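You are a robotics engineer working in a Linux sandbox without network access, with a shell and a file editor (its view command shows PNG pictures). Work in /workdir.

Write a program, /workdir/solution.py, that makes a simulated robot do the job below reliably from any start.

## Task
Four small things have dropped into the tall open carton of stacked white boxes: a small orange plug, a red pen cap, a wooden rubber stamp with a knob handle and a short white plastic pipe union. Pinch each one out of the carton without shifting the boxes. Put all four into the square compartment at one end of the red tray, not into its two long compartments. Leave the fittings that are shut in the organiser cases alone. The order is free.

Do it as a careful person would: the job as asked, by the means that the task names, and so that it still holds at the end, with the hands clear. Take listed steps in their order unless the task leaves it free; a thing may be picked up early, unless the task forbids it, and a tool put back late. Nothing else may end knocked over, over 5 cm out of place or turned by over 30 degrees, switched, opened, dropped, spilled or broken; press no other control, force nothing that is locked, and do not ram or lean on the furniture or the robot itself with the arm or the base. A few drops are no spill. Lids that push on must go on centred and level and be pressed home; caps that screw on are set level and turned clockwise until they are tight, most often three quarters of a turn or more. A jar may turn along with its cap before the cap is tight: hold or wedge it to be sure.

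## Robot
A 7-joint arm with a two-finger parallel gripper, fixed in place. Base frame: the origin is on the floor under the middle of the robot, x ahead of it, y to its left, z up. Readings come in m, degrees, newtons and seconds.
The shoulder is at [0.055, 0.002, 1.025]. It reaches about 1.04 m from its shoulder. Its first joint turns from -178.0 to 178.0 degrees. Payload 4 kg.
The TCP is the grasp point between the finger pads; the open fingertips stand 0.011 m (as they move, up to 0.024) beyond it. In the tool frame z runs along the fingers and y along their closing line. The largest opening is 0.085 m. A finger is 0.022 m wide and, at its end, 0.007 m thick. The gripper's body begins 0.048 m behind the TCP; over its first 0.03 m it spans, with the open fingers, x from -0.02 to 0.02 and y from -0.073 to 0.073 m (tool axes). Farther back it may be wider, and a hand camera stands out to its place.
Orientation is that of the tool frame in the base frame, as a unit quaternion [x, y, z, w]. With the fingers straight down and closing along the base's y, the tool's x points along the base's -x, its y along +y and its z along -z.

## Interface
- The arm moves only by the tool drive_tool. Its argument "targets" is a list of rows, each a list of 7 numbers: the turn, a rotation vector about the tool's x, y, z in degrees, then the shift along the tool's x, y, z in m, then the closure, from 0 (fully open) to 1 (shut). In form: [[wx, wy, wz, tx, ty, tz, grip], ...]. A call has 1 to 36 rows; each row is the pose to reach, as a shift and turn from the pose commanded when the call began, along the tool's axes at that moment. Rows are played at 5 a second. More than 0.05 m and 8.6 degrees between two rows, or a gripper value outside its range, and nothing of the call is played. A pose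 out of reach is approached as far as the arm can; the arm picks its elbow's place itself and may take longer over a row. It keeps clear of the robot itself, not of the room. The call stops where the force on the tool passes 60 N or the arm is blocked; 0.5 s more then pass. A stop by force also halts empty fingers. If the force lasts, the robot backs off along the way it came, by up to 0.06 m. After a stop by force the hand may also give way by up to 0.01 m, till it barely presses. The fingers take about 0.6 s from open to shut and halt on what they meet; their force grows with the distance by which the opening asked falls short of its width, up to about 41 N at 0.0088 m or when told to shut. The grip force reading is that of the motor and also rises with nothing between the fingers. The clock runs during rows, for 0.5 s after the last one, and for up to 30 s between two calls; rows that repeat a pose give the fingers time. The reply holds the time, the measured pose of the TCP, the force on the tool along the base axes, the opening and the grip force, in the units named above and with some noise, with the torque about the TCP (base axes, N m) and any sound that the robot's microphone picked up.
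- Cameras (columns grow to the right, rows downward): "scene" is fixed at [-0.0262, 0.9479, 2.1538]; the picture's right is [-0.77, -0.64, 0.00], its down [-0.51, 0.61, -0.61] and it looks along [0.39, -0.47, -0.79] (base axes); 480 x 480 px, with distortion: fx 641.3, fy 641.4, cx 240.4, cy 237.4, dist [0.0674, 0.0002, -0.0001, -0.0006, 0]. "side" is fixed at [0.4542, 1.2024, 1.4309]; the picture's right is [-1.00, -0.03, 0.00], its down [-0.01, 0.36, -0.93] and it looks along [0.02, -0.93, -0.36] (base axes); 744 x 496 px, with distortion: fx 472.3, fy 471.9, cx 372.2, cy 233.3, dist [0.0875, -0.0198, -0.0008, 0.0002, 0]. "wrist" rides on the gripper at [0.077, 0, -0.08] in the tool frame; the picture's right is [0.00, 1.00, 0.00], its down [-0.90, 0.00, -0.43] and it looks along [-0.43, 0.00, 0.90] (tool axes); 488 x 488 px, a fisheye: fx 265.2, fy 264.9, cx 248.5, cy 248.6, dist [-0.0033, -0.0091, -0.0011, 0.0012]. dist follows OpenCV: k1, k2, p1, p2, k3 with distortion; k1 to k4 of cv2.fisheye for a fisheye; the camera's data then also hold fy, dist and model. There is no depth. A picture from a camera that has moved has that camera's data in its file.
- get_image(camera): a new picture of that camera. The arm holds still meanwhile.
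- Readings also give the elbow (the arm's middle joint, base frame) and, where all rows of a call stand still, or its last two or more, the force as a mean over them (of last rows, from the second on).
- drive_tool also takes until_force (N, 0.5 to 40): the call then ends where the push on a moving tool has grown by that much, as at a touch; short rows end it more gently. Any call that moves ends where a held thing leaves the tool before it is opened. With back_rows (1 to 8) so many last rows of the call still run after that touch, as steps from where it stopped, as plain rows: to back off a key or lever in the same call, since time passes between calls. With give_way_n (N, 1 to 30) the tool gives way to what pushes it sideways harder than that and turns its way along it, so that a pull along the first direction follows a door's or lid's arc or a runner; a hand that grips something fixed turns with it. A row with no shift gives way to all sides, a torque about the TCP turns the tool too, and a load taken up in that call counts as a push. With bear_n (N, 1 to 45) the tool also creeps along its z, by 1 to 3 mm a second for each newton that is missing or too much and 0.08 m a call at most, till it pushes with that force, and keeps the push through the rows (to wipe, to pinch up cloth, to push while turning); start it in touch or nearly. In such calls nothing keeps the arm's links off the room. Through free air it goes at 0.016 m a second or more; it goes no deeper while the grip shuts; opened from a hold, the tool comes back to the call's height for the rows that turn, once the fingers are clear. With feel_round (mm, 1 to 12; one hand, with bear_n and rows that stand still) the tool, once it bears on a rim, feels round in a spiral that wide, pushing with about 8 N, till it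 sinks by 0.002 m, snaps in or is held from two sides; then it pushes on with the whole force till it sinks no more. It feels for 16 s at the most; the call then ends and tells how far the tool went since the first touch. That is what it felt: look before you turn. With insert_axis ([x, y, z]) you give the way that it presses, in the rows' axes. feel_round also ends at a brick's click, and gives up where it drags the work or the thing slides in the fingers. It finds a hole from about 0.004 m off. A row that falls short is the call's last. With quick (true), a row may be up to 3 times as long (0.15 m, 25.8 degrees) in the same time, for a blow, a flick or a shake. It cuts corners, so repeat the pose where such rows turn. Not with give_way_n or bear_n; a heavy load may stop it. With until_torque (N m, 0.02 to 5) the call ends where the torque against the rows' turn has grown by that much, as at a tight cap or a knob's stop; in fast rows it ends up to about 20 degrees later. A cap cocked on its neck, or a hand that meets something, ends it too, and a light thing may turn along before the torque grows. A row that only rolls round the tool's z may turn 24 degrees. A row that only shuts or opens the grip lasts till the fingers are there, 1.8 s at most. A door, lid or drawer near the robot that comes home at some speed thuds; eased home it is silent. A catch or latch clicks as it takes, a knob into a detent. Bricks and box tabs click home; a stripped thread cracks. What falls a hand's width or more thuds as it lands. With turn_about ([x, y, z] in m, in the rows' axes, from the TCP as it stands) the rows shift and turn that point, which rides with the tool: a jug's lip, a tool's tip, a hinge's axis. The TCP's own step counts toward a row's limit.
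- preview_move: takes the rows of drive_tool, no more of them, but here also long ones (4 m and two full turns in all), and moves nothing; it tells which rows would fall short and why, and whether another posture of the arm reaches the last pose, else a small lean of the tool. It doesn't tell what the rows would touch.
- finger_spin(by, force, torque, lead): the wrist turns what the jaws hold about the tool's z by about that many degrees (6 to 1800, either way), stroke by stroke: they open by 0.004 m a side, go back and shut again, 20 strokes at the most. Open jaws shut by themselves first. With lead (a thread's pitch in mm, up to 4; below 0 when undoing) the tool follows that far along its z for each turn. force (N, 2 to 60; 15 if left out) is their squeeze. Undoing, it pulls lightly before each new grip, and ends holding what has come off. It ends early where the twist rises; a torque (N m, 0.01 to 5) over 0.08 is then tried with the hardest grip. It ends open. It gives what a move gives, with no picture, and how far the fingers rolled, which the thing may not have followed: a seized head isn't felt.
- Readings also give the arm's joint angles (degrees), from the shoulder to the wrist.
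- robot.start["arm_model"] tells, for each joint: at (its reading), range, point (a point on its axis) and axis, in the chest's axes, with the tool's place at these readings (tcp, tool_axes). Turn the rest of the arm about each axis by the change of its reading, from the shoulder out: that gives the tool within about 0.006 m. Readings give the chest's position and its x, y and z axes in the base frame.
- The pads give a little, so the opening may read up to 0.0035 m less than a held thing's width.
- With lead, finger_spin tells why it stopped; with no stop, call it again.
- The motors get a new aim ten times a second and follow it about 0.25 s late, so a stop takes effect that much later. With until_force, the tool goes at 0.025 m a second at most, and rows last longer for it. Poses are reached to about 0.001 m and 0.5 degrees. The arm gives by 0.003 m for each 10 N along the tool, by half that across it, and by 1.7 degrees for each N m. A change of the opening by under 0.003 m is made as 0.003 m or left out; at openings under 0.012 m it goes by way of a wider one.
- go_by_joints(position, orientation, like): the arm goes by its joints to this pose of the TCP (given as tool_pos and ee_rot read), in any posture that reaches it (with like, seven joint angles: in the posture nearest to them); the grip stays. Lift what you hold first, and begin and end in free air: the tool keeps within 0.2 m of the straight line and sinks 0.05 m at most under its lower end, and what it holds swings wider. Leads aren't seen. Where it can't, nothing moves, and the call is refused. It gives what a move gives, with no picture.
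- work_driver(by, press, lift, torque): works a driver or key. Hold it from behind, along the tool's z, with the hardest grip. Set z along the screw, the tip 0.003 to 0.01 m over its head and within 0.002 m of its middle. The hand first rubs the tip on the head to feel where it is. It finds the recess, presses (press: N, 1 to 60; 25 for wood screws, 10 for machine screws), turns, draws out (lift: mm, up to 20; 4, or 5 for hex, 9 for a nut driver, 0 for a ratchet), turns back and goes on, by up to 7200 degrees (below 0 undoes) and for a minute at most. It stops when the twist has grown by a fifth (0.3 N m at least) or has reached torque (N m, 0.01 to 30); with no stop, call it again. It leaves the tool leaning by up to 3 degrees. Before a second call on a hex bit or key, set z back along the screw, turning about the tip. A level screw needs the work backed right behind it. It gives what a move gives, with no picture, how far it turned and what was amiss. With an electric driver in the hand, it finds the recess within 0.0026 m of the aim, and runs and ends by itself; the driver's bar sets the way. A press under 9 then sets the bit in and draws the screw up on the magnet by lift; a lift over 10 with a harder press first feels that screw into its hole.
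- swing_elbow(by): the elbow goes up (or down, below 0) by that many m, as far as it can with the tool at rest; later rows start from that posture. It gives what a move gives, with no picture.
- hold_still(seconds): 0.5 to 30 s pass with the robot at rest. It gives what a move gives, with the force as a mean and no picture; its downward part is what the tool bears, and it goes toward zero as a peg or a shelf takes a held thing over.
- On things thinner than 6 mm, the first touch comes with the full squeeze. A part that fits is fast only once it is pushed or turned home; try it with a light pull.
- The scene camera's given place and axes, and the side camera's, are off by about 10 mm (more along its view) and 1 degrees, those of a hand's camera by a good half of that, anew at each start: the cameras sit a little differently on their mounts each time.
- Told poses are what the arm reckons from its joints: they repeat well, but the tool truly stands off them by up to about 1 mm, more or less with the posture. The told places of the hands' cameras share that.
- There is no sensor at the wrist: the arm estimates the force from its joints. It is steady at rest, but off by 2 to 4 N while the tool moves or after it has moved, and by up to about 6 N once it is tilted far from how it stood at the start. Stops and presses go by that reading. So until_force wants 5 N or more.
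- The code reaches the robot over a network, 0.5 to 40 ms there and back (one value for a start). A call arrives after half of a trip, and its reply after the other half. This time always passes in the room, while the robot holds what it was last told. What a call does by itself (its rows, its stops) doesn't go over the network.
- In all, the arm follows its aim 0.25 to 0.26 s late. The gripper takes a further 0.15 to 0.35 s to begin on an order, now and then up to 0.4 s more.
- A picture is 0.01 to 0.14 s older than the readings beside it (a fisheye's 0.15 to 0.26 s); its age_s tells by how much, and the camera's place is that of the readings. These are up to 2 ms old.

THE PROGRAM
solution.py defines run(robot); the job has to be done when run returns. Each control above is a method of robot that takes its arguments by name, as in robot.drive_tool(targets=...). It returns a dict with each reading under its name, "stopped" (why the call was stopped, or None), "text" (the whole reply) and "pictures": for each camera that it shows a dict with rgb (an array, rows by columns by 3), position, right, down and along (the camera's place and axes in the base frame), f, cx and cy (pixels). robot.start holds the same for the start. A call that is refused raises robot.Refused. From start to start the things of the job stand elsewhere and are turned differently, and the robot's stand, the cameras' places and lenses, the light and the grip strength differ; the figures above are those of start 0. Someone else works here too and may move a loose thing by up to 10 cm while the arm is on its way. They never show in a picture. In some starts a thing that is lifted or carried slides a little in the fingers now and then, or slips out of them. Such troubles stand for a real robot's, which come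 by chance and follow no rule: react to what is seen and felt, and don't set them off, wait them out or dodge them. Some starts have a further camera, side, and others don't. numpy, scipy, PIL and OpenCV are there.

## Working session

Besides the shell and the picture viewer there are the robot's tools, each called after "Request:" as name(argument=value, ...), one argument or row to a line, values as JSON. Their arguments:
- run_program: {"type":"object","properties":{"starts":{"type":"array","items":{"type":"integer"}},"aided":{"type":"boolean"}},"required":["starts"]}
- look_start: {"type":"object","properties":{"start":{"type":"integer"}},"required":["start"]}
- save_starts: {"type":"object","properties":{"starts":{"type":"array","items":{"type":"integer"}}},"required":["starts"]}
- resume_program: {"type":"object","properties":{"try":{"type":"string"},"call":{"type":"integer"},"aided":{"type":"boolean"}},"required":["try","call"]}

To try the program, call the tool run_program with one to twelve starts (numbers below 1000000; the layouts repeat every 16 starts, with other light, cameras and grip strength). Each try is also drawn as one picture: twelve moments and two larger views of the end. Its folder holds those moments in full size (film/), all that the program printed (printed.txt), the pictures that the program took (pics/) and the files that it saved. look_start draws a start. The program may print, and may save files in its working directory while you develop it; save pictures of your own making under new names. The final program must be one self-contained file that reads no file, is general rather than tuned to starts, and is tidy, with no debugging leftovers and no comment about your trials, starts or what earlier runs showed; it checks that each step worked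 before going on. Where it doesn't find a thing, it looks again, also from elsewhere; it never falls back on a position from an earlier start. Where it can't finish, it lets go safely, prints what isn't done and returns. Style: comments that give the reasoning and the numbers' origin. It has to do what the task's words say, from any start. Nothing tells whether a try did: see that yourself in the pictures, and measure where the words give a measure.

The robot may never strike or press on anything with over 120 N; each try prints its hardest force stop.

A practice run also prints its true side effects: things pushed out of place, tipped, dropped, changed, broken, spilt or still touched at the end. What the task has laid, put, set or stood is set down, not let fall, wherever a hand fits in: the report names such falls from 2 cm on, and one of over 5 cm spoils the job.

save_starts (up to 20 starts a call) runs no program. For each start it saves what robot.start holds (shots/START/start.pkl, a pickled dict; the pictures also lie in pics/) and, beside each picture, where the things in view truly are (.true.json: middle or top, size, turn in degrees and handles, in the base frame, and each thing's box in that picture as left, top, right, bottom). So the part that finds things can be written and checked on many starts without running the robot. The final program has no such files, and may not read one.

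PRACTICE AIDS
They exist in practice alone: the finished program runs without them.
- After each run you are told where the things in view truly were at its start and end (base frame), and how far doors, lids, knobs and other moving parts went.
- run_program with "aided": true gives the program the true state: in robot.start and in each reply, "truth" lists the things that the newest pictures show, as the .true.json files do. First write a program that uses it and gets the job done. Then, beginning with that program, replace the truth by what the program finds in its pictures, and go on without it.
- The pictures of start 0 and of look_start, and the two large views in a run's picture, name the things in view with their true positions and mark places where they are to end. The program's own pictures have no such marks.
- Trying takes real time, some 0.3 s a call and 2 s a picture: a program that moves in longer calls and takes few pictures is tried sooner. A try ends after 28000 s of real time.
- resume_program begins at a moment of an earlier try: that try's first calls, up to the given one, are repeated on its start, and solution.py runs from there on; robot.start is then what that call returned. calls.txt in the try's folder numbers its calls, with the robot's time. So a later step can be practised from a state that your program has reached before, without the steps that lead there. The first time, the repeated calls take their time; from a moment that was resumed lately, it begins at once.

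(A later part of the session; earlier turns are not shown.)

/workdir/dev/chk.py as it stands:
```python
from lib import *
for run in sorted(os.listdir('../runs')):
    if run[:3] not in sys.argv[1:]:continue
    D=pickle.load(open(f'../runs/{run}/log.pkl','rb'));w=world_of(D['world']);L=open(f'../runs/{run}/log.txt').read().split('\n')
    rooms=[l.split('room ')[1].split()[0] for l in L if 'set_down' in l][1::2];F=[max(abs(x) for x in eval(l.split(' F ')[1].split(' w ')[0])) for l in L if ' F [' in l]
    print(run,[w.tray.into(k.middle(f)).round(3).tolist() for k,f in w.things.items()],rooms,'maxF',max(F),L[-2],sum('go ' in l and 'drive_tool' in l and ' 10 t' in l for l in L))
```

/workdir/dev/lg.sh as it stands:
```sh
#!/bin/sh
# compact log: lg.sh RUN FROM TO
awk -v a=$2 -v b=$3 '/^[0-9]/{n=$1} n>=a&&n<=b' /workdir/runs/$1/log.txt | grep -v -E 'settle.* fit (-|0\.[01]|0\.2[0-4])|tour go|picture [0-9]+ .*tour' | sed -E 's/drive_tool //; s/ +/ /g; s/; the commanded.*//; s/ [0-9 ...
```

```bash
cd /workdir; cat src/6_find.py
```

```text
# -------------------------------------------------------------------------------------------- finding the models

def largest_red_patch(rgb):
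    """Its middle pixel and its area."""
    hsv = to_hsv(rgb)
    _, _, stats, middles = cv2.connectedComponentsWithStats((coloured(hsv, RED) & (hsv[..., 2] > 25)).astype(np.uint8))
    areas = np.append(0, stats[1:, cv2.CC_STAT_AREA])
    return middles[areas.argmax()], areas.max()


class LevelEdges:
    """Votes of several views for level edges in the room. Only at an edge's true height do they fall together.

    A vote is a complex number with twice the edge's bearing as its angle, so that chance crossings cancel.
    """

    def __init__(self, views, blur, colour=None):
        self.views, self.fields, self.sightings = views, [], []
        for view in views:
            places, normals, strengths = view.edges
            keep = view.free
            if colour:
                keep = keep * cv2.dilate(coloured(view.hsv, colour).astype(np.uint8), np.ones((5, 5)))
            kept = keep[view.cells(places)] > 0
            places, normals, strengths, rays = places[kept], normals[kept], strengths[kept], view.rays(places[kept])
            plane = np.cross(rays, view.rays(places + normals[:, ::-1] * [1, -1]))
            bearings = np.arctan2(plane[:, 0], -plane[:, 1])
            # The field has twice the picture's size, is scaled so that a clean edge peaks at 1, and is kept in bytes.
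            field = np.zeros((*np.multiply(keep.shape, 2), 2), np.float32)
            np.add.at(field, tuple((2 * places + 1).astype(int).T[::-1]), strengths[:, None] * bearing(2 * bearings))
            field = cv2.GaussianBlur(field, (0, 0), 2 * blur) * np.float32(10 * blur)
            field /= np.maximum(np.linalg.norm(field, axis=2, keepdims=True), 1)
            free = cv2.resize(127 * view.free, None, fx=2, fy=2)
            self.fields.append(np.dstack([(128.5 + 127 * field).astype(np.uint8), free]))
            self.sightings.append((rays, bearings))

    def points(self, frame, half, heights, step):
        """Give each edge pixel over a rectangle the one height at which the views agree best on a piece through it.

        Returns rows of x, y, z and bearing in the level frame, the mean vote, and the view's number.
        """
        rows = []
        for number, (view, (rays, bearings)) in enumerate(zip(self.views, self.sightings)):
            rays = rays @ frame.R
            slopes = rays[:, :2] / np.minimum(rays[:, 2:], -0.05)
            eye, numbers = frame.into(view.frame.p), np.full(len(rays), number)
            rows.append(np.c_[eye[:2] - eye[2] * slopes, slopes, bearings - heading_of(frame), numbers])
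        rows = np.vstack(rows).astype(np.float32)
        rows = rows[np.any([(np.abs(rows[:, :2] + z * rows[:, 2:4]) < half).all(1) for z in heights[::8]], 0)]
        along, turned = bearing(rows[:, 4]), np.exp(-2j * rows[:, 4])
        shape, best, best_z = tuple(int(2 * h / step) for h in half[::-1]), np.zeros(len(rows)), np.zeros(len(rows))
        for z in heights:
            votes = np.pad(self.at(frame @ level_frame([-half[0], -half[1], z]), shape, step), 1)
            cells = (rows[:, :2] + np.float32(z) * rows[:, 2:4] + np.float32(half)) / np.float32(step) + 1.5
            piece = cells + np.float32([-6, -3, 0, 3, 6])[:, None, None] * along
            piece = np.clip(piece, 0, shape[::-1]).astype(np.int32)
            vote = (votes[piece[..., 1], piece[..., 0]].mean(0) * turned).real
            best_z[vote > best], best = z, np.maximum(best, vote)
        return np.c_[rows[:, :2] + best_z[:, None] * rows[:, 2:4], best_z, rows[:, 4], best, rows[:, 5]]

    def at(self, origin, shape, step):
        """The mean vote on a grid (rows along y, columns along x) that begins at a level frame's origin."""
        # Every fourth point is projected; in between, the projection is as good as straight.
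        rows, columns = (np.arange(0, n + 3, 4) * step for n in shape)
        coarse = origin.out(grid(rows, columns, [0])[:, [1, 0, 2]]).reshape(len(rows), len(columns), 3)
        total, nothing = np.zeros((*shape, 3), np.int16), (128, 128, 0)
        for view, field in zip(self.views, self.fields):
            pixels = cv2.warpAffine(2 * view.project(coarse) + 0.5, np.eye(2, 3) * 4, shape[::-1])
            total += cv2.remap(field, pixels, None, cv2.INTER_LINEAR, borderValue=nothing)
        total = (total - len(self.views) * np.float32(nothing)) / np.float32(127)
        # One view more than there are keeps a place that few views show from looking sure.
        votes = (total[..., 0] + 1j * total[..., 1]) / (np.maximum(total[..., 2], min(3, len(self.views))) + 1)
        return votes * np.complex64(complex(*origin.R[0, :2]) ** 2)


def find_rectangles(edges, half, middles, reach):
    """Level rectangles of a known size within reach of any of the middles, best first; steps of 4 mm and 2 degrees."""
    step, rim = 0.004, rim_outline(half, 0.002)
    size = fft.next_fast_len(int(2 * (reach + np.hypot(*half)) / step))
    corners = [level_frame(middle - np.array([size, size, 0]) * step / 2) for middle in middles]
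    votes = fft.fft2([edges.at(corner, (size, size), step) for corner in corners])
    best, best_yaw = np.zeros((2, *votes.shape), np.float32)
    for yaw in np.arange(0, np.pi, 2 * DEG):
        (x, y, _), tangents = np.round(rim.points @ yawed(yaw).T / step).astype(int).T, rim.tangents @ yawed(yaw).T
        stencil = np.zeros((size, size), np.complex64)
        np.add.at(stencil, (y, x), (tangents[:, 0] + 1j * tangents[:, 1]) ** 2 / len(x))
        scores = fft.ifft2(fft.fft2(stencil).conj() * votes).real
        best_yaw[scores > best], best = yaw, np.maximum(best, scores)
    best *= np.hypot(*np.indices((size, size)) - size / 2) * step < reach
    peaks = np.argwhere((best == ndimage.maximum_filter(best, (1, 7, 7))) & (best > 0.7 * best.max()))
    return [corners[n] @ level_frame([column * step, row * step, 0], best_yaw[n, row, column])
            for n, row, column in sorted(peaks, key=lambda peak: -best[tuple(peak)])]


def level_edge(start, end, step):
    """An edge that shows from anywhere above it."""
    return straight_edge(start, end, [UP, -UP], step)


def rim_outline(half, step):
    corners = np.array([[1, 1, 0], [-1, 1, 0], [-1, -1, 0], [1, -1, 0]]) * [*half, 0]
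    return joined([level_edge(a, b, step) for a, b in zip(corners, np.roll(corners, 1, 0))])


# Each divider's top shows as two edges, 6 mm apart.
DIVIDER_OUTLINE = joined(
    [level_edge([DIVIDER_X + s, -TRAY_HALF[1], DIVIDER_TOP], [DIVIDER_X + s, DIVIDER_END, DIVIDER_TOP], 0.004)
     for s in (-0.0035, 0.0027)]
    + [level_edge([-TRAY_HALF[0], y, DIVIDER_TOP], [DIVIDER_X, y, DIVIDER_TOP], 0.008) for y in (-0.0045, 0.002)])
TRAY_RIM, CARTON_RIM = (0.183, 0.073), (0.1355, 0.215)
# The share of an outline that has to lie on edges. Other straight edges can stand in for one side of a rectangle at
# most. Less is asked of the carton, whose rim is a soft fold with cardboard on both sides of it.
TRAY_SURE, CARTON_SURE = 0.3, 0.15
TRAY_OUTLINE, CARTON_OUTLINE = rim_outline(TRAY_RIM, 0.004) + DIVIDER_OUTLINE, rim_outline(CARTON_RIM, 0.004)


def best_fit(outline, frames, views, solids, freedom):
    """Refine each of the frames; returns the one that then agrees best, and how well."""
    frames = [refine(outline, frame, views, solids, freedom) for frame in frames]
    return max(((frame, agreement(outline, frame, views, solids)[0]) for frame in frames),
               key=lambda item: item[1], default=(None, 0))


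def find_tray(views, heights):
    """The rim is sought along the line of sight to the largest red patch; the dividers tell its ends apart."""
    view, (pixel, _) = max(((view, largest_red_patch(view.rgb)) for view in views), key=lambda item: item[1][1])
    ray = np.minimum(view.rays(pixel), [1, 1, -0.3])
    middles = view.frame.p + np.outer((heights - view.frame.p[2]) / ray[2], ray)
    rims = find_rectangles(LevelEdges(views, 1.6, RED), TRAY_RIM, middles, 0.15)[:3]
    tray, fit = best_fit(TRAY_OUTLINE, [rim @ level_frame([0, 0, 0], yaw) for rim in rims for yaw in (0, np.pi)],
                         views, [], UPRIGHT if len(heights) > 1 else ON_FLOOR)
    if fit < TRAY_SURE:
        raise Trouble("the tray isn't in view")
    return tray


def find_carton(views, tray, shoulder):
    """The tray's bench gives the height of its rim. Other cartons may stand about, but not in the arm's reach."""
    middle = np.append(shoulder[:2], tray.p[2] + CARTON_HEIGHT - TRAY_HEIGHT)
    rims = find_rectangles(LevelEdges(views, 1.8, CARDBOARD), CARTON_RIM, [middle], 0.9)[:6]
    carton, fit = best_fit(CARTON_OUTLINE, rims, views, [], ON_FLOOR)
    if fit < CARTON_SURE:
        raise Trouble("the carton isn't in view")
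    return carton


def linked(features):
    """Lists of the rows that hang together by steps shorter than 1."""
    pairs = cKDTree(features).query_pairs(1, output_type="ndarray")
    links = coo_matrix((np.ones(len(pairs)), pairs.T), shape=(len(features),) * 2)
    count, labels = connected_components(links, directed=False)
    return np.split(np.argsort(labels), np.cumsum(np.bincount(labels, minlength=count))[:-1])


def sure_points(rows, step):
    """The edge points with a fair vote and with like ones close round them."""
    rows = rows[rows[:, 4] > 0.3]
    features = np.c_[rows[:, :3] / (2 * step), bearing(2 * rows[:, 3]) / 0.4]
    return rows[cKDTree(features).query_ball_point(features, 1, return_length=True) >= 7]


def block_under(rows, floor, inset=0.0):
    """The block that reaches from a floor up to some edge points, squared to their bearings."""
    frame = level_frame([0, 0, 0], np.angle(np.exp(4j * rows[:, 3]).sum()) / 4)
    low, high = np.percentile(frame.into(rows[:, :3]), [1, 99], axis=0)
    return block([*low[:2], floor], [*high[:2], np.median(rows[:, 2])]).within(frame).shrunk(inset)


def blocks_under(rows, everything, eyes, floor, step):
    """Blocks under the straight runs of edge points; runs that meet squarely at one height are one box's top."""
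    runs = []
    for group in linked(np.c_[rows[:, :2] / (4 * step), rows[:, 2] / (2 * step), bearing(2 * rows[:, 3]) / 0.4]):
        run = rows[group]
        if len(run) < 20 or (np.bincount(run[:, 5].astype(int)) >= 4).sum() < 3:
            continue
        spread, axes = np.linalg.eigh(np.cov(run[:, :2].T))
        run[:, 3] = np.arctan2(axes[1, 1], axes[0, 1])
        if np.ptp(run[:, :2] @ axes[:, 1]) < 14 * step or spread[0] > (1.5 * step) ** 2:
            continue
        # Now and then unrelated edges fall together in mid-air; other edges are then seen right through the block.
        curtain, through = block_under(run, floor, 3 * step), 0
        for number, eye in enumerate(eyes):
            points = everything[everything[:, 5] == number, :3]
            through += curtain.hides(eye, points - 8 * step * unit(points - eye)).sum()
        if through < 0.5 * len(run):
            runs.append(run)
    rows = np.vstack([run[::3] for run in runs] + [np.zeros((0, 6))])
    tops = linked(np.c_[rows[:, :2] / (15 * step), rows[:, 2] / (3 * step), bearing(4 * rows[:, 3]) / 0.25])
    return [block_under(rows[group], floor) for group in tops if len(group)]


def carton_edges(views, carton):
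    """Level edges from 9 cm under the rim to 10 cm over it, in the carton's frame."""
    return sure_points(LevelEdges(views, 0.7).points(carton, np.add(CARTON_HALF, 0.004), np.arange(-0.09, 0.1, 0.0015),
                                                     0.001), 0.001)


def find_fill(rows):
    """The packed boxes' seams, and the line where they meet the walls, make the lowest level that is rich in edges."""
    levels = np.arange(-0.09, 0, 0.0005)
    counts = (np.abs(rows[:, 2] - levels[:, None]) < 0.002).sum(1)
    if counts.max() < 100:
        raise Trouble("the boxes in the carton aren't to be seen")
    first = levels[np.argmax(counts > 0.5 * counts.max())]
    return rows[np.abs(rows[:, 2] - first - 0.001) < 0.004, 2].mean()


def find_boxes(rows, views, world):
    carton, things = world.carton, world.thing_solids()
    floor = world.fill - carton.p[2]
    tops = ((rows[:, 2] > floor + 0.012) & (distance_to(things, carton.out(rows[:, :3]), 0.01) > 0.005)
            & ((np.abs(rows[:, :2]) < np.subtract(CARTON_HALF, 0.012)).all(1)))
    blocks = blocks_under(rows[tops], rows, [carton.into(view.frame.p) for view in views], floor, 0.001)
    return [solid.within(carton) for solid in blocks]


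def find_flaps(views, carton):
    """Each flap is taken to stand out as far as the pictures allow: till its end would cover what isn't cardboard."""
    body = block([*np.negative(CARTON_HALF), -CARTON_HEIGHT], [*CARTON_HALF, 0]).shrunk(0.003).within(carton)
    angles, found = np.arange(0, 91, 2) * DEG, []
    for hinge, half in map(flap_hinge, range(4)):
        flaps = carton @ hinge @ Frame(np.zeros(3), turn(np.outer(angles, [0, -1, 0])))
        end = grid([0], np.linspace(-0.8, 0.8, 9) * half, [-0.9 * FLAP_LENGTH, -0.95 * FLAP_LENGTH])
        ends = flaps.out(end).reshape(-1, 3)
        seen = np.array([view.sees(ends, [body]) for view in views])
        other = seen & ~np.array([view.shows(ends, CARDBOARD) for view in views])
        share = other.sum(0).reshape(len(angles), -1).sum(1) / (seen.sum(0).reshape(len(angles), -1).sum(1) + 10)
        found.append(angles[np.argmax(np.append(np.minimum(share[1:], share[:-1]) > 0.06, True))])
    return found


def propose(kind, rest, spots, views, solids):
    """Score a resting pose on each of the spots of a floor, in all its turns; returns the best few."""
    outline, middles = thing_outline(kind), spots + rest.out([[0, 0, kind.height / 2]])
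    seen = np.array([view.sees(middles, solids) for view in views])
    alike = seen & [view.shows(middles, COLOURS[kind]) for view in views]
    likely = np.flatnonzero(alike.any(0) & (alike.sum(0) >= 0.6 * seen.sum(0)))
    standing = abs(rest.R[2, 2]) > 0.98
    span = (180 if kind.base else 1) if standing else (180 if kind is UNION else 360)
    turns = Frame(np.zeros(3), yawed(np.arange(0, span, 12) * DEG)) @ rest
    scores = np.zeros((len(spots), len(turns.R)))
    # Within a tile of 4 cm the same pieces of the outline show. The five views that show most of it are enough.
    tiles = np.unique(spots[likely] // 0.04, axis=0, return_inverse=True)[1]
    for tile in np.unique(tiles):
        members = likely[tiles == tile]
        centre, chosen = spots[members].mean(0), np.argsort(-seen[:, members].sum(1), kind="stable")[:5]
        for number in chosen[seen[np.ix_(chosen, members)].any(1)]:
            view = views[number]
            scale = max(1.2, 0.002 * view.focal[0] / np.linalg.norm(view.frame.p - centre))
            for index in range(len(turns.R)):
                points, tangents = outline.seen_from(view.frame.p - centre, turns[index])
                points, tangents = points[::len(points) // 40 + 1], tangents[::len(points) // 40 + 1]
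                _, fit, chance = view.match(view.project(spots[members, None] + points),
                                            view.across(centre + points, tangents), scale)
                scores[members, index] += (fit - chance).mean(1) * seen[number, members]
        scores[members] /= seen[np.ix_(chosen, members)].sum(0)[:, None] + 1
    # Of a lying thing, the ends are easily mixed up, so one spot may come again with another turn.
    found, axes = [], turns.R[..., 2]
    while len(found) < (4 if standing else 10) and scores.max(initial=0) > 0.03:
        spot, index = np.unravel_index(scores.argmax(), scores.shape)
        found.append(level_frame(spots[spot]) @ turns[index])
        scores[np.ix_(np.linalg.norm(spots - spots[spot], axis=1) < 0.012, axes @ axes[index] > np.cos(50 * DEG))] = 0
    return found


# The share of a thing's outline that has to lie on edges, beyond chance. It can't be set much higher, as creases and
# edges between like colours (the white union before white boxes) make up half of an outline and hardly show.
SURE = 0.3


def judge(kind, frame, views, solids):
    """How well a thing's edges and colour fit at a place. Its core has to show, and mustn't lie inside anything."""
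    core = frame.out((kind.points[::5] - [0, 0, kind.height / 2]) * 0.6 + [0, 0, kind.height / 2])
    if distance_to(solids, core, 0.001).min() < -0.002:
        return 0.0
    seen = np.array([view.sees(core, solids) for view in views])
    alike = seen & [view.shows(core, COLOURS[kind]) for view in views]
    return (agreement(thing_outline(kind), frame, views, solids)[0] * min(1, seen.mean(1).max() / 0.3)
            * min(1, (alike.sum() + 1) / (0.6 * seen.sum() + 1)))


def well_in_view(kind, frame, views, solids):
    """Whether half of a thing's outline would show in one of the views."""
    outline = thing_outline(kind)
    return any(len(showing(outline, frame, view, solids)[0]) > 0.5 * len(outline.seen_from(view.frame.p, frame)[0])
               for view in views)


def settle(kind, frame, views, solids):
    """Refine a thing's place. Only a tour of the carton tells its height better than its floor does, as a rule."""
    outline, freedom = thing_outline(kind), ON_FLOOR if len(views) < 6 else UPRIGHT

    def better(old, start, freedom, scales, by):
        new = refine(outline, start, views, solids, freedom, scales)
        return max(old, (new, judge(kind, new, views, solids)), key=lambda item: item[1] + by * (item is old))

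    best = better((frame, -1), frame, freedom, (5, 3, 2, 1.4, 1), 0)
    if 0.18 < best[1] < 0.45:
        # A thin wall has two edges, and the fit may have taken the one for the other.
        for aside in 0.0025 * bearing(np.arange(4) * np.pi / 2):
            best = better(best, Frame(best[0].p + [*aside, 0], best[0].R), freedom, (1.4, 1), 0.01)
    # What fits poorly may rest on something else, or lean on it.
    for freedom, by in ((UPRIGHT, 0.04), (FREE, 0.06)):
        if 0.12 < best[1] < 0.4 and len(views) >= 3:
            best = better(best, best[0], freedom, (5, 4, 3, 2, 1.4, 1), by)
    return best


def find_thing(kind, spots, views, solids):
    """A thing's best place on one of the spots, and its fit. It is sought lying only if it doesn't clearly stand."""
    best = None, 0
    for rest in kind.rests:
        for frame in propose(kind, rest, spots, views, solids):
            if best[1] < 0.45:
                best = max(best, settle(kind, frame, views, solids), key=lambda item: item[1])
        if best[1] > 0.42:
            break
    return best


def find_clutter(points, world, shoulder):
    """A block under each measured point round the tray and the carton that is higher than the bench.

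    Smooth and clear surfaces give no points, so each one stands for a hand's length of ground beside and behind it.
    A point with no two others near it is more likely a false match.
    """
    gap, beyond = distance_to(world.floors() + world.fixtures(), points, 0.04), world.beyond(points)[0]
    off_robot = np.linalg.norm(points[:, :2] - shoulder[:2], axis=1) > 0.2
    points = points[(gap > 0.03) & (beyond > 0.02) & (beyond < 0.18) & off_robot]
    points = points[np.argsort(-points[:, 2])]
    points = points[np.unique(points[:, :2] // 0.03, axis=0, return_index=True)[1]]
    points = points[(np.linalg.norm(points[:, None, :2] - points[:, :2], axis=2) < 0.16).sum(1) > 2]
    return [block([-min(0.02, far - 0.015), -0.16, world.bench], [0.25, 0.16, z]).within(level_frame([x, y, 0], out))
            for (x, y, z), far, out in zip(points, *world.beyond(points))]
```

Request:
run_program(
  starts=[56,57,58,59,60,61,62],
)

```text
start 56: the program ran to its end; ended at 326 s after 150 calls; force stops 0; side effects: none; picture: runs/020_start56/film.png
truly, at the start (base frame, m): pipe plug middle [0.601, 0.318, 1.163], turned -135.0 degrees; parts tray middle [0.378, 0.503, 0.926], turned -149.0 degrees; rubber stamp middle [0.477, 0.209, 1.192], turned -45.0 degrees; marker cap middle [0.506, 0.271, 1.174], turned -135.0 degrees; pipe union middle [0.696, 0.267, 1.193], turned -20.0 degrees; right tall carton flap middle [0.526, 0.075, 1.117], turned to 262.0 degrees (shut 0.0, open 190.0); hose kit box middle [0.521, 0.207, 1.108], turned -140.0 degrees; relay box middle [0.591, 0.138, 1.176], turned -131.0 degrees; diode box middle [0.594, 0.118, 1.212], turned -129.0 degrees; hose kit box middle [0.655, 0.046, 1.11], turned -140.0 degrees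; breaker box middle [0.686, 0.017, 1.171], turned -140.0 degrees; level sender box middle [0.652, 0.164, 1.177], turned -126.0 degrees; tall carton middle [0.638, 0.168, 1.035], turned -135.0 degrees; lamp box middle [0.703, 0.028, 1.202], turned -53.0 degrees; solenoid box middle [0.664, 0.173, 1.218], turned -122.0 degrees; front tall carton flap middle [0.475, 0.359, 1.117], turned to 243.5 degrees (shut 0.0, open 190.0)
truly, at the end (base frame, m): pipe plug middle [0.295, 0.451, 0.896], turned 38.0 degrees; parts tray middle [0.378, 0.503, 0.926], turned -149.0 degrees; rubber stamp middle [0.243, 0.469, 0.925], turned 41.0 degrees; marker cap middle [0.263, 0.437, 0.907], turned -125.0 degrees; pipe union middle [0.287, 0.404, 0.926], turned -98.0 degrees; front tall carton flap middle [0.475, 0.359, 1.117], turned to 243.6 degrees (shut 0.0, open 190.0); hose kit box middle [0.521, 0.207, 1.108], turned -140.0 degrees; right taped organiser latch middle [0.617, 0.714, 0.969], turned to -0.0 degrees (shut 0.0, open 75.0); hose kit box middle [0.62, 0.291, 1.108], turned -140.0 degrees; right flat organiser latch middle [0.587, 0.713, 0.892], turned to -0.0 degrees (shut 0.0, open 75.0)
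truly, parts that move: right tall carton flap turns from 0 (shut) to 190 (open) degrees: 262 at the start, 262 to 262 on the way, 262 at the end; front tall carton flap turns from 0 (shut) to 190 (open) degrees: 243.5 at the start, 243.5 to 243.6 on the way, 243.6 at the end; back tall carton flap turns from 0 (shut) to 190 (open) degrees: 262 at the start, 262 to 262 on the way, 262 at the end; left tall carton flap turns from 0 (shut) to 190 (open) degrees: 256 at the start, 256 to 256 on the way, 256 at the end; right taped organiser latch turns from 0 (shut) to 75 (open) degrees: -0 at the start, -0 to -0 on the way, -0 at the end; right flat organiser latch turns from 0 (shut) to 75 (open) degrees: -0 at the start, -0 to -0 on the way, -0 at the end
All four things are in the square compartment.

start 57: the program ran to its end; ended at 305 s after 152 calls; force stops 0; side effects: none; picture: runs/020_start57/film.png
truly, at the start (base frame, m): pipe plug middle [0.354, -0.566, 1.163], turned 135.0 degrees; parts tray middle [0.587, -0.346, 0.926], turned 135.0 degrees; rubber stamp middle [0.271, -0.419, 1.192], turned 166.0 degrees; marker cap middle [0.307, -0.471, 1.174], turned 135.0 degrees; pipe union middle [0.241, -0.702, 1.196], turned -38.0 degrees; front tall carton flap middle [0.394, -0.439, 1.117], turned to 243.5 degrees (shut 0.0, open 190.0)
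truly, at the end (base frame, m): pipe plug middle [0.516, -0.278, 0.896], turned 150.0 degrees; parts tray middle [0.587, -0.346, 0.926], turned 135.0 degrees; rubber stamp middle [0.469, -0.276, 0.925], turned 111.0 degrees; marker cap middle [0.493, -0.246, 0.907], turned 163.0 degrees; pipe union middle [0.535, -0.239, 0.926], turned 48.0 degrees; front tall carton flap middle [0.394, -0.439, 1.117], turned to 243.6 degrees (shut 0.0, open 190.0); right taped organiser latch middle [0.749, -0.582, 0.969], turned to -0.0 degrees (shut 0.0, open 75.0); right flat organiser latch middle [0.749, -0.552, 0.892], turned to -0.0 degrees (shut 0.0, open 75.0); hose kit box middle [0.243, -0.485, 1.108], turned 130.0 degrees; hose kit box middle [0.326, -0.585, 1.108], turned 130.0 degrees
truly, parts that move: front tall carton flap turns from 0 (shut) to 190 (open) degrees: 243.5 at the start, 243.5 to 243.6 on the way, 243.6 at the end; right tall carton flap turns from 0 (shut) to 190 (open) degrees: 262 at the start, 262 to 262 on the way, 262 at the end; left tall carton flap turns from 0 (shut) to 190 (open) degrees: 256 at the start, 256 to 256 on the way, 256 at the end; back tall carton flap turns from 0 (shut) to 190 (open) degrees: 262 at the start, 262 to 262 on the way, 262 at the end; right grey organiser latch turns from 0 (shut) to 75 (open) degrees: -0 at the start, -0 to -0 on the way, -0 at the end; right taped organiser latch turns from 0 (shut) to 75 (open) degrees: -0 at the start, -0 to -0 on the way, -0 at the end; right flat organiser latch turns from 0 (shut) to 75 (open) degrees: -0 at the start, -0 to -0 on the way, -0 at the end
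All four things are in the square compartment.

start 58: the program ran to its end; ended at 330 s after 164 calls; force stops 0; side effects: none; picture: runs/020_start58/film.png
truly, at the start (base frame, m): pipe plug middle [0.636, 0.354, 1.163], turned -135.0 degrees; parts tray middle [0.436, 0.529, 0.926], turned -145.0 degrees; rubber stamp middle [0.513, 0.244, 1.192], turned -45.0 degrees; marker cap middle [0.542, 0.307, 1.174], turned -135.0 degrees; pipe union middle [0.729, 0.293, 1.193], turned -63.0 degrees; right tall carton flap middle [0.561, 0.11, 1.117], turned to 262.0 degrees (shut 0.0, open 190.0); hose kit box middle [0.556, 0.242, 1.108], turned -140.0 degrees; diode box middle [0.629, 0.154, 1.212], turned -129.0 degrees; relay box middle [0.626, 0.174, 1.176], turned -131.0 degrees; hose kit box middle [0.691, 0.081, 1.11], turned -140.0 degrees; breaker box middle [0.721, 0.052, 1.171], turned -140.0 degrees; level sender box middle [0.688, 0.199, 1.177], turned -126.0 degrees; lamp box middle [0.739, 0.063, 1.202], turned -53.0 degrees; tall carton middle [0.673, 0.204, 1.035], turned -135.0 degrees; solenoid box middle [0.699, 0.209, 1.218], turned -122.0 degrees; front tall carton flap middle [0.51, 0.394, 1.117], turned to 243.5 degrees (shut 0.0, open 190.0)
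truly, at the end (base frame, m): pipe plug middle [0.362, 0.477, 0.896], turned -142.0 degrees; parts tray middle [0.436, 0.529, 0.926], turned -145.0 degrees; rubber stamp middle [0.305, 0.485, 0.925], turned 44.0 degrees; marker cap middle [0.33, 0.46, 0.907], turned -116.0 degrees; pipe union middle [0.361, 0.432, 0.926], turned -154.0 degrees; front tall carton flap middle [0.51, 0.394, 1.117], turned to 243.6 degrees (shut 0.0, open 190.0); hose kit box middle [0.556, 0.243, 1.108], turned -140.0 degrees; hose kit box middle [0.656, 0.326, 1.108], turned -140.0 degrees; right taped organiser latch middle [0.653, 0.749, 0.969], turned to -0.0 degrees (shut 0.0, open 75.0); right flat organiser latch middle [0.623, 0.749, 0.892], turned to -0.0 degrees (shut 0.0, open 75.0)
truly, parts that move: right tall carton flap turns from 0 (shut) to 190 (open) degrees: 262 at the start, 262 to 262 on the way, 262 at the end; front tall carton flap turns from 0 (shut) to 190 (open) degrees: 243.5 at the start, 243.5 to 243.6 on the way, 243.6 at the end; left tall carton flap turns from 0 (shut) to 190 (open) degrees: 256 at the start, 256 to 256.1 on the way, 256.1 at the end; back tall carton flap turns from 0 (shut) to 190 (open) degrees: 262 at the start, 262 to 262 on the way, 262 at the end; right taped organiser latch turns from 0 (shut) to 75 (open) degrees: -0 at the start, -0 to -0 on the way, -0 at the end; right flat organiser latch turns from 0 (shut) to 75 (open) degrees: -0 at the start, -0 to -0 on the way, -0 at the end
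the pipe union slipped; looking again
All four things are in the square compartment.

start 59: the program ran to its end; ended at 292 s after 147 calls; force stops 0; side effects: none; picture: runs/020_start59/film.png
truly, at the start (base frame, m): pipe plug middle [0.672, 0.318, 1.163], turned -135.0 degrees; parts tray middle [0.455, 0.528, 0.926], turned -1.0 degrees; rubber stamp middle [0.549, 0.223, 1.192], turned -37.0 degrees; marker cap middle [0.577, 0.271, 1.174], turned -135.0 degrees; pipe union middle [0.75, 0.277, 1.193], turned -99.0 degrees; right tall carton flap middle [0.596, 0.075, 1.117], turned to 262.0 degrees (shut 0.0, open 190.0); hose kit box middle [0.591, 0.207, 1.108], turned -140.0 degrees; relay box middle [0.662, 0.138, 1.176], turned -131.0 degrees; diode box middle [0.664, 0.118, 1.212], turned -129.0 degrees; breaker box middle [0.757, 0.017, 1.171], turned -140.0 degrees; level sender box middle [0.723, 0.164, 1.177], turned -126.0 degrees; tall carton middle [0.709, 0.168, 1.035], turned -135.0 degrees; lamp box middle [0.774, 0.028, 1.202], turned -53.0 degrees; front tall carton flap middle [0.545, 0.359, 1.117], turned to 243.5 degrees (shut 0.0, open 190.0); solenoid box middle [0.735, 0.173, 1.218], turned -122.0 degrees; hose kit box middle [0.691, 0.291, 1.108], turned -140.0 degrees
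truly, at the end (base frame, m): pipe plug middle [0.609, 0.52, 0.896], turned -168.0 degrees; parts tray middle [0.455, 0.528, 0.926], turned -1.0 degrees; rubber stamp middle [0.563, 0.497, 0.925], turned -21.0 degrees; marker cap middle [0.57, 0.526, 0.907], turned -166.0 degrees; pipe union middle [0.559, 0.563, 0.926], turned -51.0 degrees; front tall carton flap middle [0.545, 0.359, 1.117], turned to 243.6 degrees (shut 0.0, open 190.0); right taped organiser latch middle [0.688, 0.714, 0.969], turned to -0.0 degrees (shut 0.0, open 75.0); right flat organiser latch middle [0.658, 0.713, 0.892], turned to -0.0 degrees (shut 0.0, open 75.0); hose barb middle [0.779, 0.626, 0.926], turned -116.0 degrees; hose kit box middle [0.691, 0.291, 1.108], turned -140.0 degrees; hex nut middle [0.787, 0.565, 0.87], turned -133.0 degrees; hose kit box middle [0.591, 0.207, 1.108], turned -140.0 degrees; hose barb middle [0.825, 0.502, 0.874], turned -125.0 degrees; fuses box middle [0.686, 0.87, 0.871], turned -135.0 degrees; taped organiser lid middle [0.885, 0.686, 0.977], turned to 2.3 degrees (shut 0.0, open 115.0); taped organiser middle [0.874, 0.697, 0.939], turned -136.0 degrees
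truly, parts that move: right tall carton flap turns from 0 (shut) to 190 (open) degrees: 262 at the start, 262 to 262 on the way, 262 at the end; front tall carton flap turns from 0 (shut) to 190 (open) degrees: 243.5 at the start, 243.5 to 243.6 on the way, 243.6 at the end; left tall carton flap turns from 0 (shut) to 190 (open) degrees: 256 at the start, 256 to 256 on the way, 256 at the end; back tall carton flap turns from 0 (shut) to 190 (open) degrees: 262 at the start, 262 to 262 on the way, 262 at the end; right taped organiser latch turns from 0 (shut) to 75 (open) degrees: -0 at the start, -0 to -0 on the way, -0 at the end; right grey organiser latch turns from 0 (shut) to 75 (open) degrees: -0 at the start, -0 to -0 on the way, -0 at the end; right scuffed organiser latch turns from 0 (shut) to 75 (open) degrees: -0 at the start, -0 to -0 on the way, -0 at the end; right flat organiser latch turns from 0 (shut) to 75 (open) degrees: -0 at the start, -0 to -0 on the way, -0 at the end
All four things are in the square compartment.

start 60: the program ran to its end; ended at 297 s after 148 calls; force stops 0; side effects: none; picture: runs/020_start60/film.png
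truly, at the start (base frame, m): pipe plug middle [0.7, -0.2, 1.163], turned -180.0 degrees; parts tray middle [0.71, 0.12, 0.926], turned 180.0 degrees; rubber stamp middle [0.535, -0.19, 1.192], turned -90.0 degrees; marker cap middle [0.6, -0.166, 1.174], turned -180.0 degrees; pipe union middle [0.726, -0.303, 1.193], turned 163.0 degrees; front tall carton flap middle [0.64, -0.082, 1.117], turned to 243.5 degrees (shut 0.0, open 190.0); hose kit box middle [0.565, -0.222, 1.108], turned 175.0 degrees; hose kit box middle [0.694, -0.233, 1.108], turned 175.0 degrees; right tall carton flap middle [0.474, -0.319, 1.117], turned to 262.0 degrees (shut 0.0, open 190.0); relay box middle [0.566, -0.32, 1.176], turned -176.0 degrees
truly, at the end (base frame, m): pipe plug middle [0.564, 0.118, 0.896], turned -162.0 degrees; parts tray middle [0.71, 0.12, 0.926], turned 180.0 degrees; rubber stamp middle [0.602, 0.082, 0.925], turned -170.0 degrees; marker cap middle [0.617, 0.117, 0.907], turned -159.0 degrees; pipe union middle [0.597, 0.152, 0.926], turned -98.0 degrees; front tall carton flap middle [0.639, -0.082, 1.117], turned to 243.6 degrees (shut 0.0, open 190.0); hose kit box middle [0.695, -0.233, 1.108], turned 175.0 degrees; hose kit box middle [0.565, -0.222, 1.108], turned 175.0 degrees; right taped organiser latch middle [0.991, 0.068, 0.969], turned to -0.0 degrees (shut 0.0, open 75.0); right flat organiser latch middle [0.97, 0.089, 0.892], turned to -0.0 degrees (shut 0.0, open 75.0); relay box middle [0.566, -0.32, 1.176], turned -176.0 degrees; hose barb middle [0.993, -0.058, 0.926], turned -161.0 degrees; level sender box middle [0.627, -0.346, 1.177], turned -171.0 degrees; drain plug middle [0.984, -0.11, 0.926], turned -163.0 degrees;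 tall carton middle [0.62, -0.332, 1.035], turned 180.0 degrees; solenoid box middle [0.642, -0.347, 1.218], turned -167.0 degrees
truly, parts that move: front tall carton flap turns from 0 (shut) to 190 (open) degrees: 243.5 at the start, 243.5 to 243.6 on the way, 243.6 at the end; right tall carton flap turns from 0 (shut) to 190 (open) degrees: 262 at the start, 262 to 262 on the way, 262 at the end; left tall carton flap turns from 0 (shut) to 190 (open) degrees: 256 at the start, 256 to 256 on the way, 256 at the end; back tall carton flap turns from 0 (shut) to 190 (open) degrees: 262 at the start, 262 to 262 on the way, 262 at the end; right taped organiser latch turns from 0 (shut) to 75 (open) degrees: -0 at the start, -0 to -0 on the way, -0 at the end; right flat organiser latch turns from 0 (shut) to 75 (open) degrees: -0 at the start, -0 to -0 on the way, -0 at the end
All four things are in the square compartment.

start 61: the program ran to its end; ended at 311 s after 147 calls; force stops 0; side effects: none; picture: runs/020_start61/film.png
truly, at the start (base frame, m): pipe plug middle [0.636, 0.354, 1.163], turned -135.0 degrees; parts tray middle [0.434, 0.535, 0.926], turned 58.0 degrees; rubber stamp middle [0.498, 0.264, 1.192], turned 112.0 degrees; marker cap middle [0.542, 0.307, 1.174], turned -135.0 degrees; pipe union middle [0.716, 0.317, 1.193], turned -59.0 degrees; right tall carton flap middle [0.561, 0.11, 1.117], turned to 262.0 degrees (shut 0.0, open 190.0); hose kit box middle [0.556, 0.243, 1.108], turned -140.0 degrees; relay box middle [0.626, 0.174, 1.176], turned -131.0 degrees; diode box middle [0.629, 0.154, 1.212], turned -129.0 degrees; hose kit box middle [0.691, 0.081, 1.11], turned -140.0 degrees; breaker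 box middle [0.721, 0.052, 1.171], turned -140.0 degrees; level sender box middle [0.688, 0.199, 1.177], turned -126.0 degrees; tall carton middle [0.673, 0.204, 1.035], turned -135.0 degrees; lamp box middle [0.739, 0.063, 1.202], turned -53.0 degrees; solenoid box middle [0.699, 0.209, 1.218], turned -122.0 degrees; front tall carton flap middle [0.51, 0.394, 1.117], turned to 243.5 degrees (shut 0.0, open 190.0)
truly, at the end (base frame, m): pipe plug middle [0.491, 0.657, 0.896], turned -67.0 degrees; parts tray middle [0.434, 0.535, 0.926], turned 58.0 degrees; rubber stamp middle [0.52, 0.614, 0.925], turned 107.0 degrees; marker cap middle [0.49, 0.621, 0.907], turned -106.0 degrees; pipe union middle [0.46, 0.635, 0.926], turned 30.0 degrees; front tall carton flap middle [0.51, 0.394, 1.117], turned to 243.6 degrees (shut 0.0, open 190.0); right taped organiser latch middle [0.653, 0.749, 0.969], turned to -0.0 degrees (shut 0.0, open 75.0); right flat organiser latch middle [0.623, 0.749, 0.892], turned to -0.0 degrees (shut 0.0, open 75.0); hose barb middle [0.743, 0.662, 0.926], turned -116.0 degrees; hose kit box middle [0.656, 0.326, 1.108], turned -140.0 degrees; hose kit box middle [0.556, 0.242, 1.108], turned -140.0 degrees; drain plug middle [0.773, 0.618, 0.926], turned -118.0 degrees; hex nut middle [0.751, 0.601, 0.87], turned -133.0 degrees; fuses box middle [0.651, 0.905, 0.871], turned -135.0 degrees
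truly, parts that move: right tall carton flap turns from 0 (shut) to 190 (open) degrees: 262 at the start, 262 to 262 on the way, 262 at the end; front tall carton flap turns from 0 (shut) to 190 (open) degrees: 243.5 at the start, 243.5 to 243.6 on the way, 243.6 at the end; back tall carton flap turns from 0 (shut) to 190 (open) degrees: 262 at the start, 262 to 262 on the way, 262 at the end; left tall carton flap turns from 0 (shut) to 190 (open) degrees: 256 at the start, 256 to 256 on the way, 256 at the end; right grey organiser latch turns from 0 (shut) to 75 (open) degrees: -0 at the start, -0 to -0 on the way, -0 at the end; right taped organiser latch turns from 0 (shut) to 75 (open) degrees: -0 at the start, -0 to -0 on the way, -0 at the end; right flat organiser latch turns from 0 (shut) to 75 (open) degrees: -0 at the start, -0 to -0 on the way, -0 at the end; taped organiser lid turns from 0 (shut) to 115 (open) degrees: 2.3 at the start, 2.3 to 2.3 on the way, 2.3 at the end
All four things are in the square compartment.

start 62: the program ran to its end; ended at 311 s after 149 calls; force stops 0; side effects: none; picture: runs/020_start62/film.png
truly, at the start (base frame, m): pipe plug middle [0.601, 0.318, 1.163], turned -135.0 degrees; parts tray middle [0.382, 0.552, 0.926], turned -135.0 degrees; rubber stamp middle [0.477, 0.209, 1.192], turned -45.0 degrees; marker cap middle [0.506, 0.271, 1.174], turned -135.0 degrees; pipe union middle [0.688, 0.274, 1.193], turned 98.0 degrees; right tall carton flap middle [0.526, 0.075, 1.117], turned to 262.0 degrees (shut 0.0, open 190.0); hose kit box middle [0.521, 0.207, 1.108], turned -140.0 degrees; relay box middle [0.591, 0.138, 1.176], turned -131.0 degrees; diode box middle [0.594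, 0.118, 1.212], turned -129.0 degrees; hose kit box middle [0.655, 0.046, 1.11], turned -140.0 degrees; breaker box middle [0.686, 0.017, 1.171], turned -140.0 degrees; level sender box middle [0.652, 0.164, 1.177], turned -126.0 degrees; tall carton middle [0.638, 0.168, 1.035], turned -135.0 degrees; lamp box middle [0.703, 0.028, 1.202], turned -53.0 degrees; solenoid box middle [0.664, 0.173, 1.218], turned -122.0 degrees; front tall carton flap middle [0.475, 0.359, 1.117], turned to 243.5 degrees (shut 0.0, open 190.0)
truly, at the end (base frame, m): pipe plug middle [0.277, 0.446, 0.896], turned -122.0 degrees; parts tray middle [0.382, 0.552, 0.926], turned -135.0 degrees; rubber stamp middle [0.332, 0.449, 0.925], turned 64.0 degrees; marker cap middle [0.318, 0.485, 0.907], turned -119.0 degrees; pipe union middle [0.279, 0.495, 0.926], turned -160.0 degrees; front tall carton flap middle [0.475, 0.359, 1.117], turned to 243.6 degrees (shut 0.0, open 190.0); right taped organiser latch middle [0.617, 0.714, 0.969], turned to -0.0 degrees (shut 0.0, open 75.0); right flat organiser latch middle [0.587, 0.713, 0.892], turned to -0.0 degrees (shut 0.0, open 75.0); hose kit box middle [0.521, 0.207, 1.108], turned -140.0 degrees; hose kit box middle [0.62, 0.291, 1.108], turned -140.0 degrees
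truly, parts that move: right tall carton flap turns from 0 (shut) to 190 (open) degrees: 262 at the start, 262 to 262 on the way, 262 at the end; front tall carton flap turns from 0 (shut) to 190 (open) degrees: 243.5 at the start, 243.5 to 243.6 on the way, 243.6 at the end; back tall carton flap turns from 0 (shut) to 190 (open) degrees: 262 at the start, 262 to 262 on the way, 262 at the end; left tall carton flap turns from 0 (shut) to 190 (open) degrees: 256 at the start, 256 to 256 on the way, 256 at the end; right flat organiser latch turns from 0 (shut) to 75 (open) degrees: -0 at the start, -0 to -0 on the way, -0 at the end; right taped organiser latch turns from 0 (shut) to 75 (open) degrees: -0 at the start, -0 to -0 on the way, -0 at the end
All four things are in the square compartment.
```

```bash
cd /workdir/dev; ls ../runs/020_start58; python chk.py 020; grep '##' ../runs/020*/log.txt | grep -v 'refused\|All four'; grep -c 'hook lean' ../runs/019*/log.txt ../runs/020*/log.txt | grep -v ':0'; for r in ../runs/019* ../runs/020*; do echo $r $(awk '/close_in/{f=1} f&&/find_thing/{n++} END{print n+0}' $r/log.txt); done
```

```text
calls.txt
film
film.png
log.pkl
log.txt
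pics
printed.txt
solution.py
020_start56 [[0.098, 0.002, -0.074], [0.133, -0.005, -0.063], [0.134, -0.04, -0.044], [0.129, 0.037, -0.044]] ['7.4', '9.0', '7.9', '8.4'] maxF 5.1 real 603 cpu 60 MB 434 0
020_start57 [[0.099, 0.001, -0.074], [0.138, -0.006, -0.063], [0.133, 0.032, -0.042], [0.113, -0.04, -0.042]] ['8.0', '9.0', '9.0', '5.4'] maxF 4.9 real 608 cpu 75 MB 469 0
020_start58 [[0.089, -0.003, -0.075], [0.127, -0.007, -0.063], [0.132, -0.04, -0.044], [0.117, 0.036, -0.043]] ['7.0', '9.0', '7.9', '8.3'] maxF 3.0 real 604 cpu 61 MB 447 0
020_start59 [[0.153, -0.004, -0.074], [0.115, 0.002, -0.063], [0.108, -0.028, -0.043], [0.103, 0.037, -0.044]] ['3.9', '9.0', '4.5', '5.2'] maxF 3.9 real 537 cpu 55 MB 457 0
020_start60 [[0.148, 0.001, -0.076], [0.094, 0.001, -0.062], [0.109, 0.037, -0.043], [0.113, -0.033, -0.044]] ['7.7', '9.0', '8.5', '9.0'] maxF 3.2 real 535 cpu 53 MB 445 0
020_start61 [[0.133, 0.02, -0.075], [0.103, 0.003, -0.063], [0.113, -0.029, -0.044], [0.099, 0.034, -0.043]] ['8.6', '8.7', '4.5', '2.7'] maxF 3.9 real 540 cpu 51 MB 433 0
020_start62 [[0.152, 0.001, -0.081], [0.093, 0.0, -0.062], [0.108, 0.036, -0.042], [0.113, -0.034, -0.044]] ['8.0', '9.0', '8.5', '9.0'] maxF 4.7 real 544 cpu 58 MB 455 0
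../runs/020_start58/log.txt:## the pipe union slipped; looking again
../runs/019_start49 1
../runs/019_start50 0
../runs/019_start51 0
../runs/019_start52 1
../runs/019_start53 0
../runs/019_start54 0
../runs/019_start55 0
../runs/020_start56 0
../runs/020_start57 0
../runs/020_start58 1
../runs/020_start59 0
../runs/020_start60 0
../runs/020_start61 1
../runs/020_start62 0
```

View /workdir/runs/020_start58/film.png

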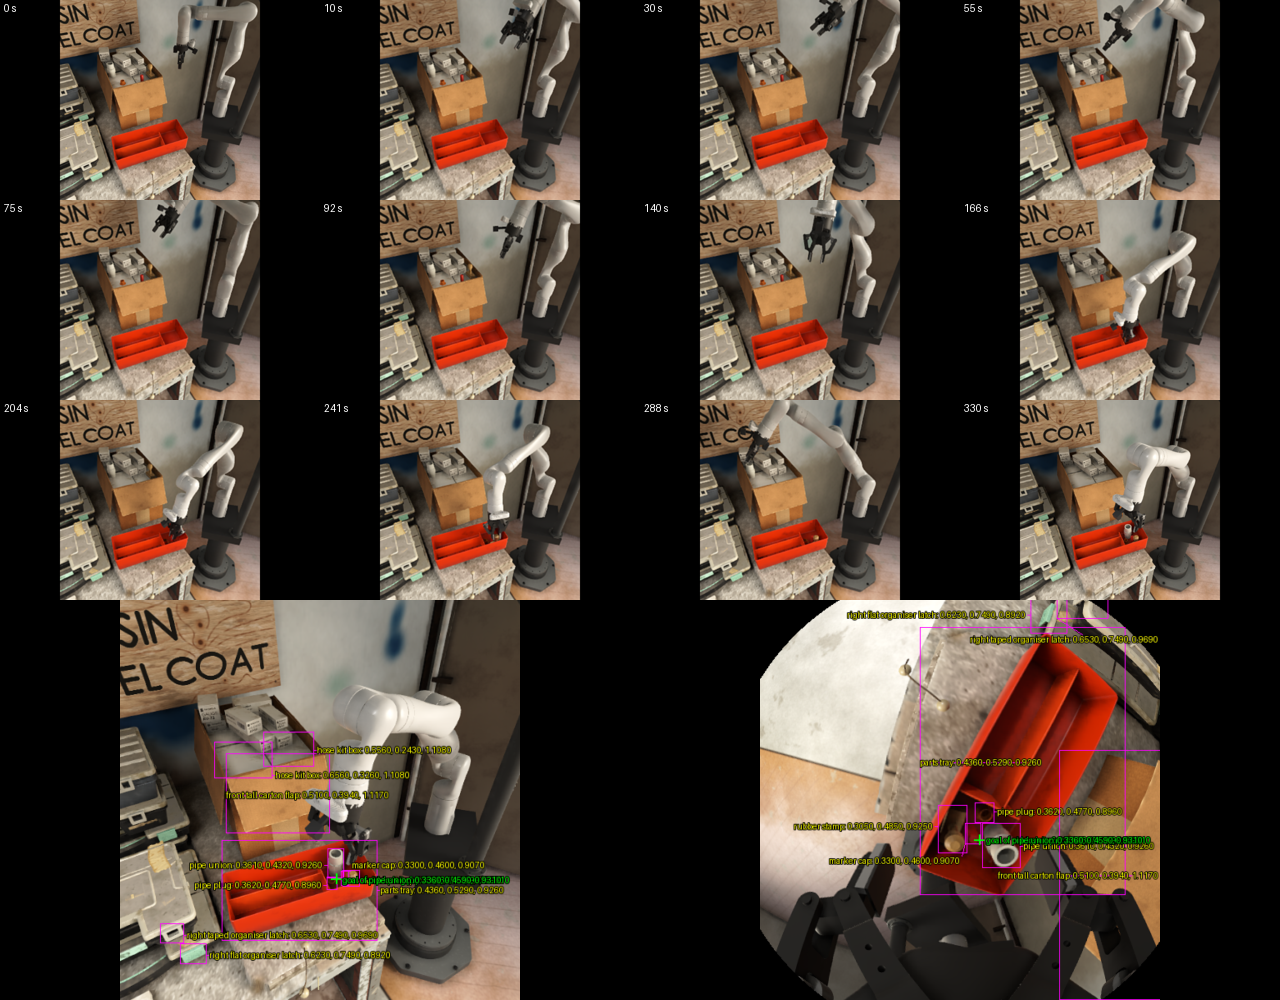

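```bash
cd /workdir/dev; sh lg.sh 020_start58 118 150 150 | grep -v 'settle.*1v'
```

```text
118 close_in go cross 9 t 251.6 [0.3052, 0.4827, 1.2779] F [-1.5, 1.0, 0.6] w 0.0372 0.1 q [54, 30, -6, 25, -9, 111, 55] 
119 close_in go cross 24 t 256.9 [0.7226, 0.2877, 1.2775] F [-0.9, 2.0, -0.6] w 0.0372 0.1 q [22, 39, 9, 19, -16, 84, 13] 
120 close_in 5 t 258.8 [0.7226, 0.2878, 1.2775] F [-0.9, 2.0, -0.7] w 0.054 0.1 q [22, 39, 9, 19, -16, 84, 13] 
121 picture 36 close_in
122 close_in 5 8 t 262.0 [0.7228, 0.2902, 1.2321] F [0.8, 0.0, 0.6] w 0.054 0.0 q [23, 40, 9, 23, -15, 84, 14] 
123 picture 37 close_in
124 pinch 5 t 264.1 [0.7228, 0.2902, 1.2322] F [1.1, -0.1, 0.7] w 0.0376 32.2 q [23, 40, 9, 23, -15, 84, 14] 
125 pinch 2 t 265.4 [0.7228, 0.2898, 1.2787] F [1.0, 1.6, 0.9] w 0.0296 0.0 q [22, 40, 9, 17, -15, 86, 13] stopped in row 2: the held thing left the t
126 pinch arrived hold_still 0 t 266.9 [0.7228, 0.2898, 1.2783] F [1.2, 1.6, 0.7] w 0.0292 0.1 q [22, 40, 9, 17, -15, 86, 13] 
## the pipe union slipped; looking again
127 recover hold_still 0 t 269.0 [0.7228, 0.2898, 1.2783] F [1.0, 1.6, 0.7] w 0.0292 0.0 q [22, 40, 9, 17, -15, 86, 13] 
129 hunt look_round tour open_hand 5 t 273.1 [0.6992, 0.2631, 1.3337] F [0.4, 1.2, -0.1] w 0.0848 0.0 q [23, 34, 11, 18, -13, 87, 2] 
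 settle pipe union 4v [0.728 0.3022 1.1934] up 1.00 moved 0.8 fit 0.56
 find_thing pipe union 0.56
 pick pipe union lean 34 twist 0 room 9.0 w 0.038 span 0.038 away [0. 0. 0.0461]
137 close_in 5 t 285.0 [0.6028, 0.3587, 1.3335] F [0.5, 1.5, 0.1] w 0.054 0.0 q [40, 33, 12, 17, 0, 94, 36] 
138 close_in go cross 11 t 287.7 [0.7221, 0.2997, 1.2783] F [0.1, 2.4, 1.4] w 0.054 0.1 q [27, 38, 12, 20, -10, 82, 2] 
139 picture 42 close_in
140 close_in 5 8 t 290.9 [0.7211, 0.2989, 1.2329] F [-0.3, 0.8, 0.4] w 0.054 0.1 q [27, 41, 11, 21, -10, 85, 2] 
141 picture 43 close_in
142 pinch 5 t 293.1 [0.7211, 0.2989, 1.233] F [-0.3, 1.2, -0.4] w 0.0372 32.7 q [27, 41, 11, 21, -10, 85, 2] 
143 pinch 2 t 294.1 [0.7137, 0.2912, 1.2782] F [0.3, -0.2, -1.7] w 0.0372 32.3 q [26, 40, 11, 16, -10, 87, 2] 
 set_down lean 34 twist -106 room 8.3 [0.3559 0.4372 0.9652] merit -0.3 up 1.00
144 deliver go cross 1 t 295.2 [0.7138, 0.2911, 1.3016] F [1.8, 1.5, -2.0] w 0.0372 32.6 q [26, 38, 11, 17, -10, 85, 2] 
145 deliver go cross 17 t 299.2 [0.3554, 0.4375, 1.3027] F [0.3, 0.6, 0.2] w 0.0372 32.3 q [88, 30, 34, 31, 18, 107, -102] 
146 deliver go cross 12 t 302.2 [0.356, 0.4382, 1.1032] F [0.6, 0.9, -0.3] w 0.0372 30.7 q [82, 44, 30, 43, 12, 108, -105] 
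147 picture 44 deliver
 best_fit [0.4362 0.5306 0.9698] 0.63
 set_down lean 34 twist -106 room 8.3 [0.3559 0.4372 0.9652] merit -0.3 up 1.00
148 deliver go cross 5 t 304.2 [0.3553, 0.4373, 1.0727] F [1.2, 0.7, 0.7] w 0.0372 31.4 q [84, 44, 32, 49, 10, 103, -107] 
149 deliver lower 4 10 t 308.5 [0.3565, 0.4367, 0.9767] F [1.0, 1.2, -0.2] w 0.0372 31.1 q [86, 47, 31, 62, 9, 89, -112] 
150 deliver lower 22 5 t 312.0 [0.3561, 0.4377, 0.9662] F [1.0, 1.3, 1.8] w 0.0372 30.8 q [86, 48, 31, 62, 9, 88, -113] stopped in row 15: the force o
```

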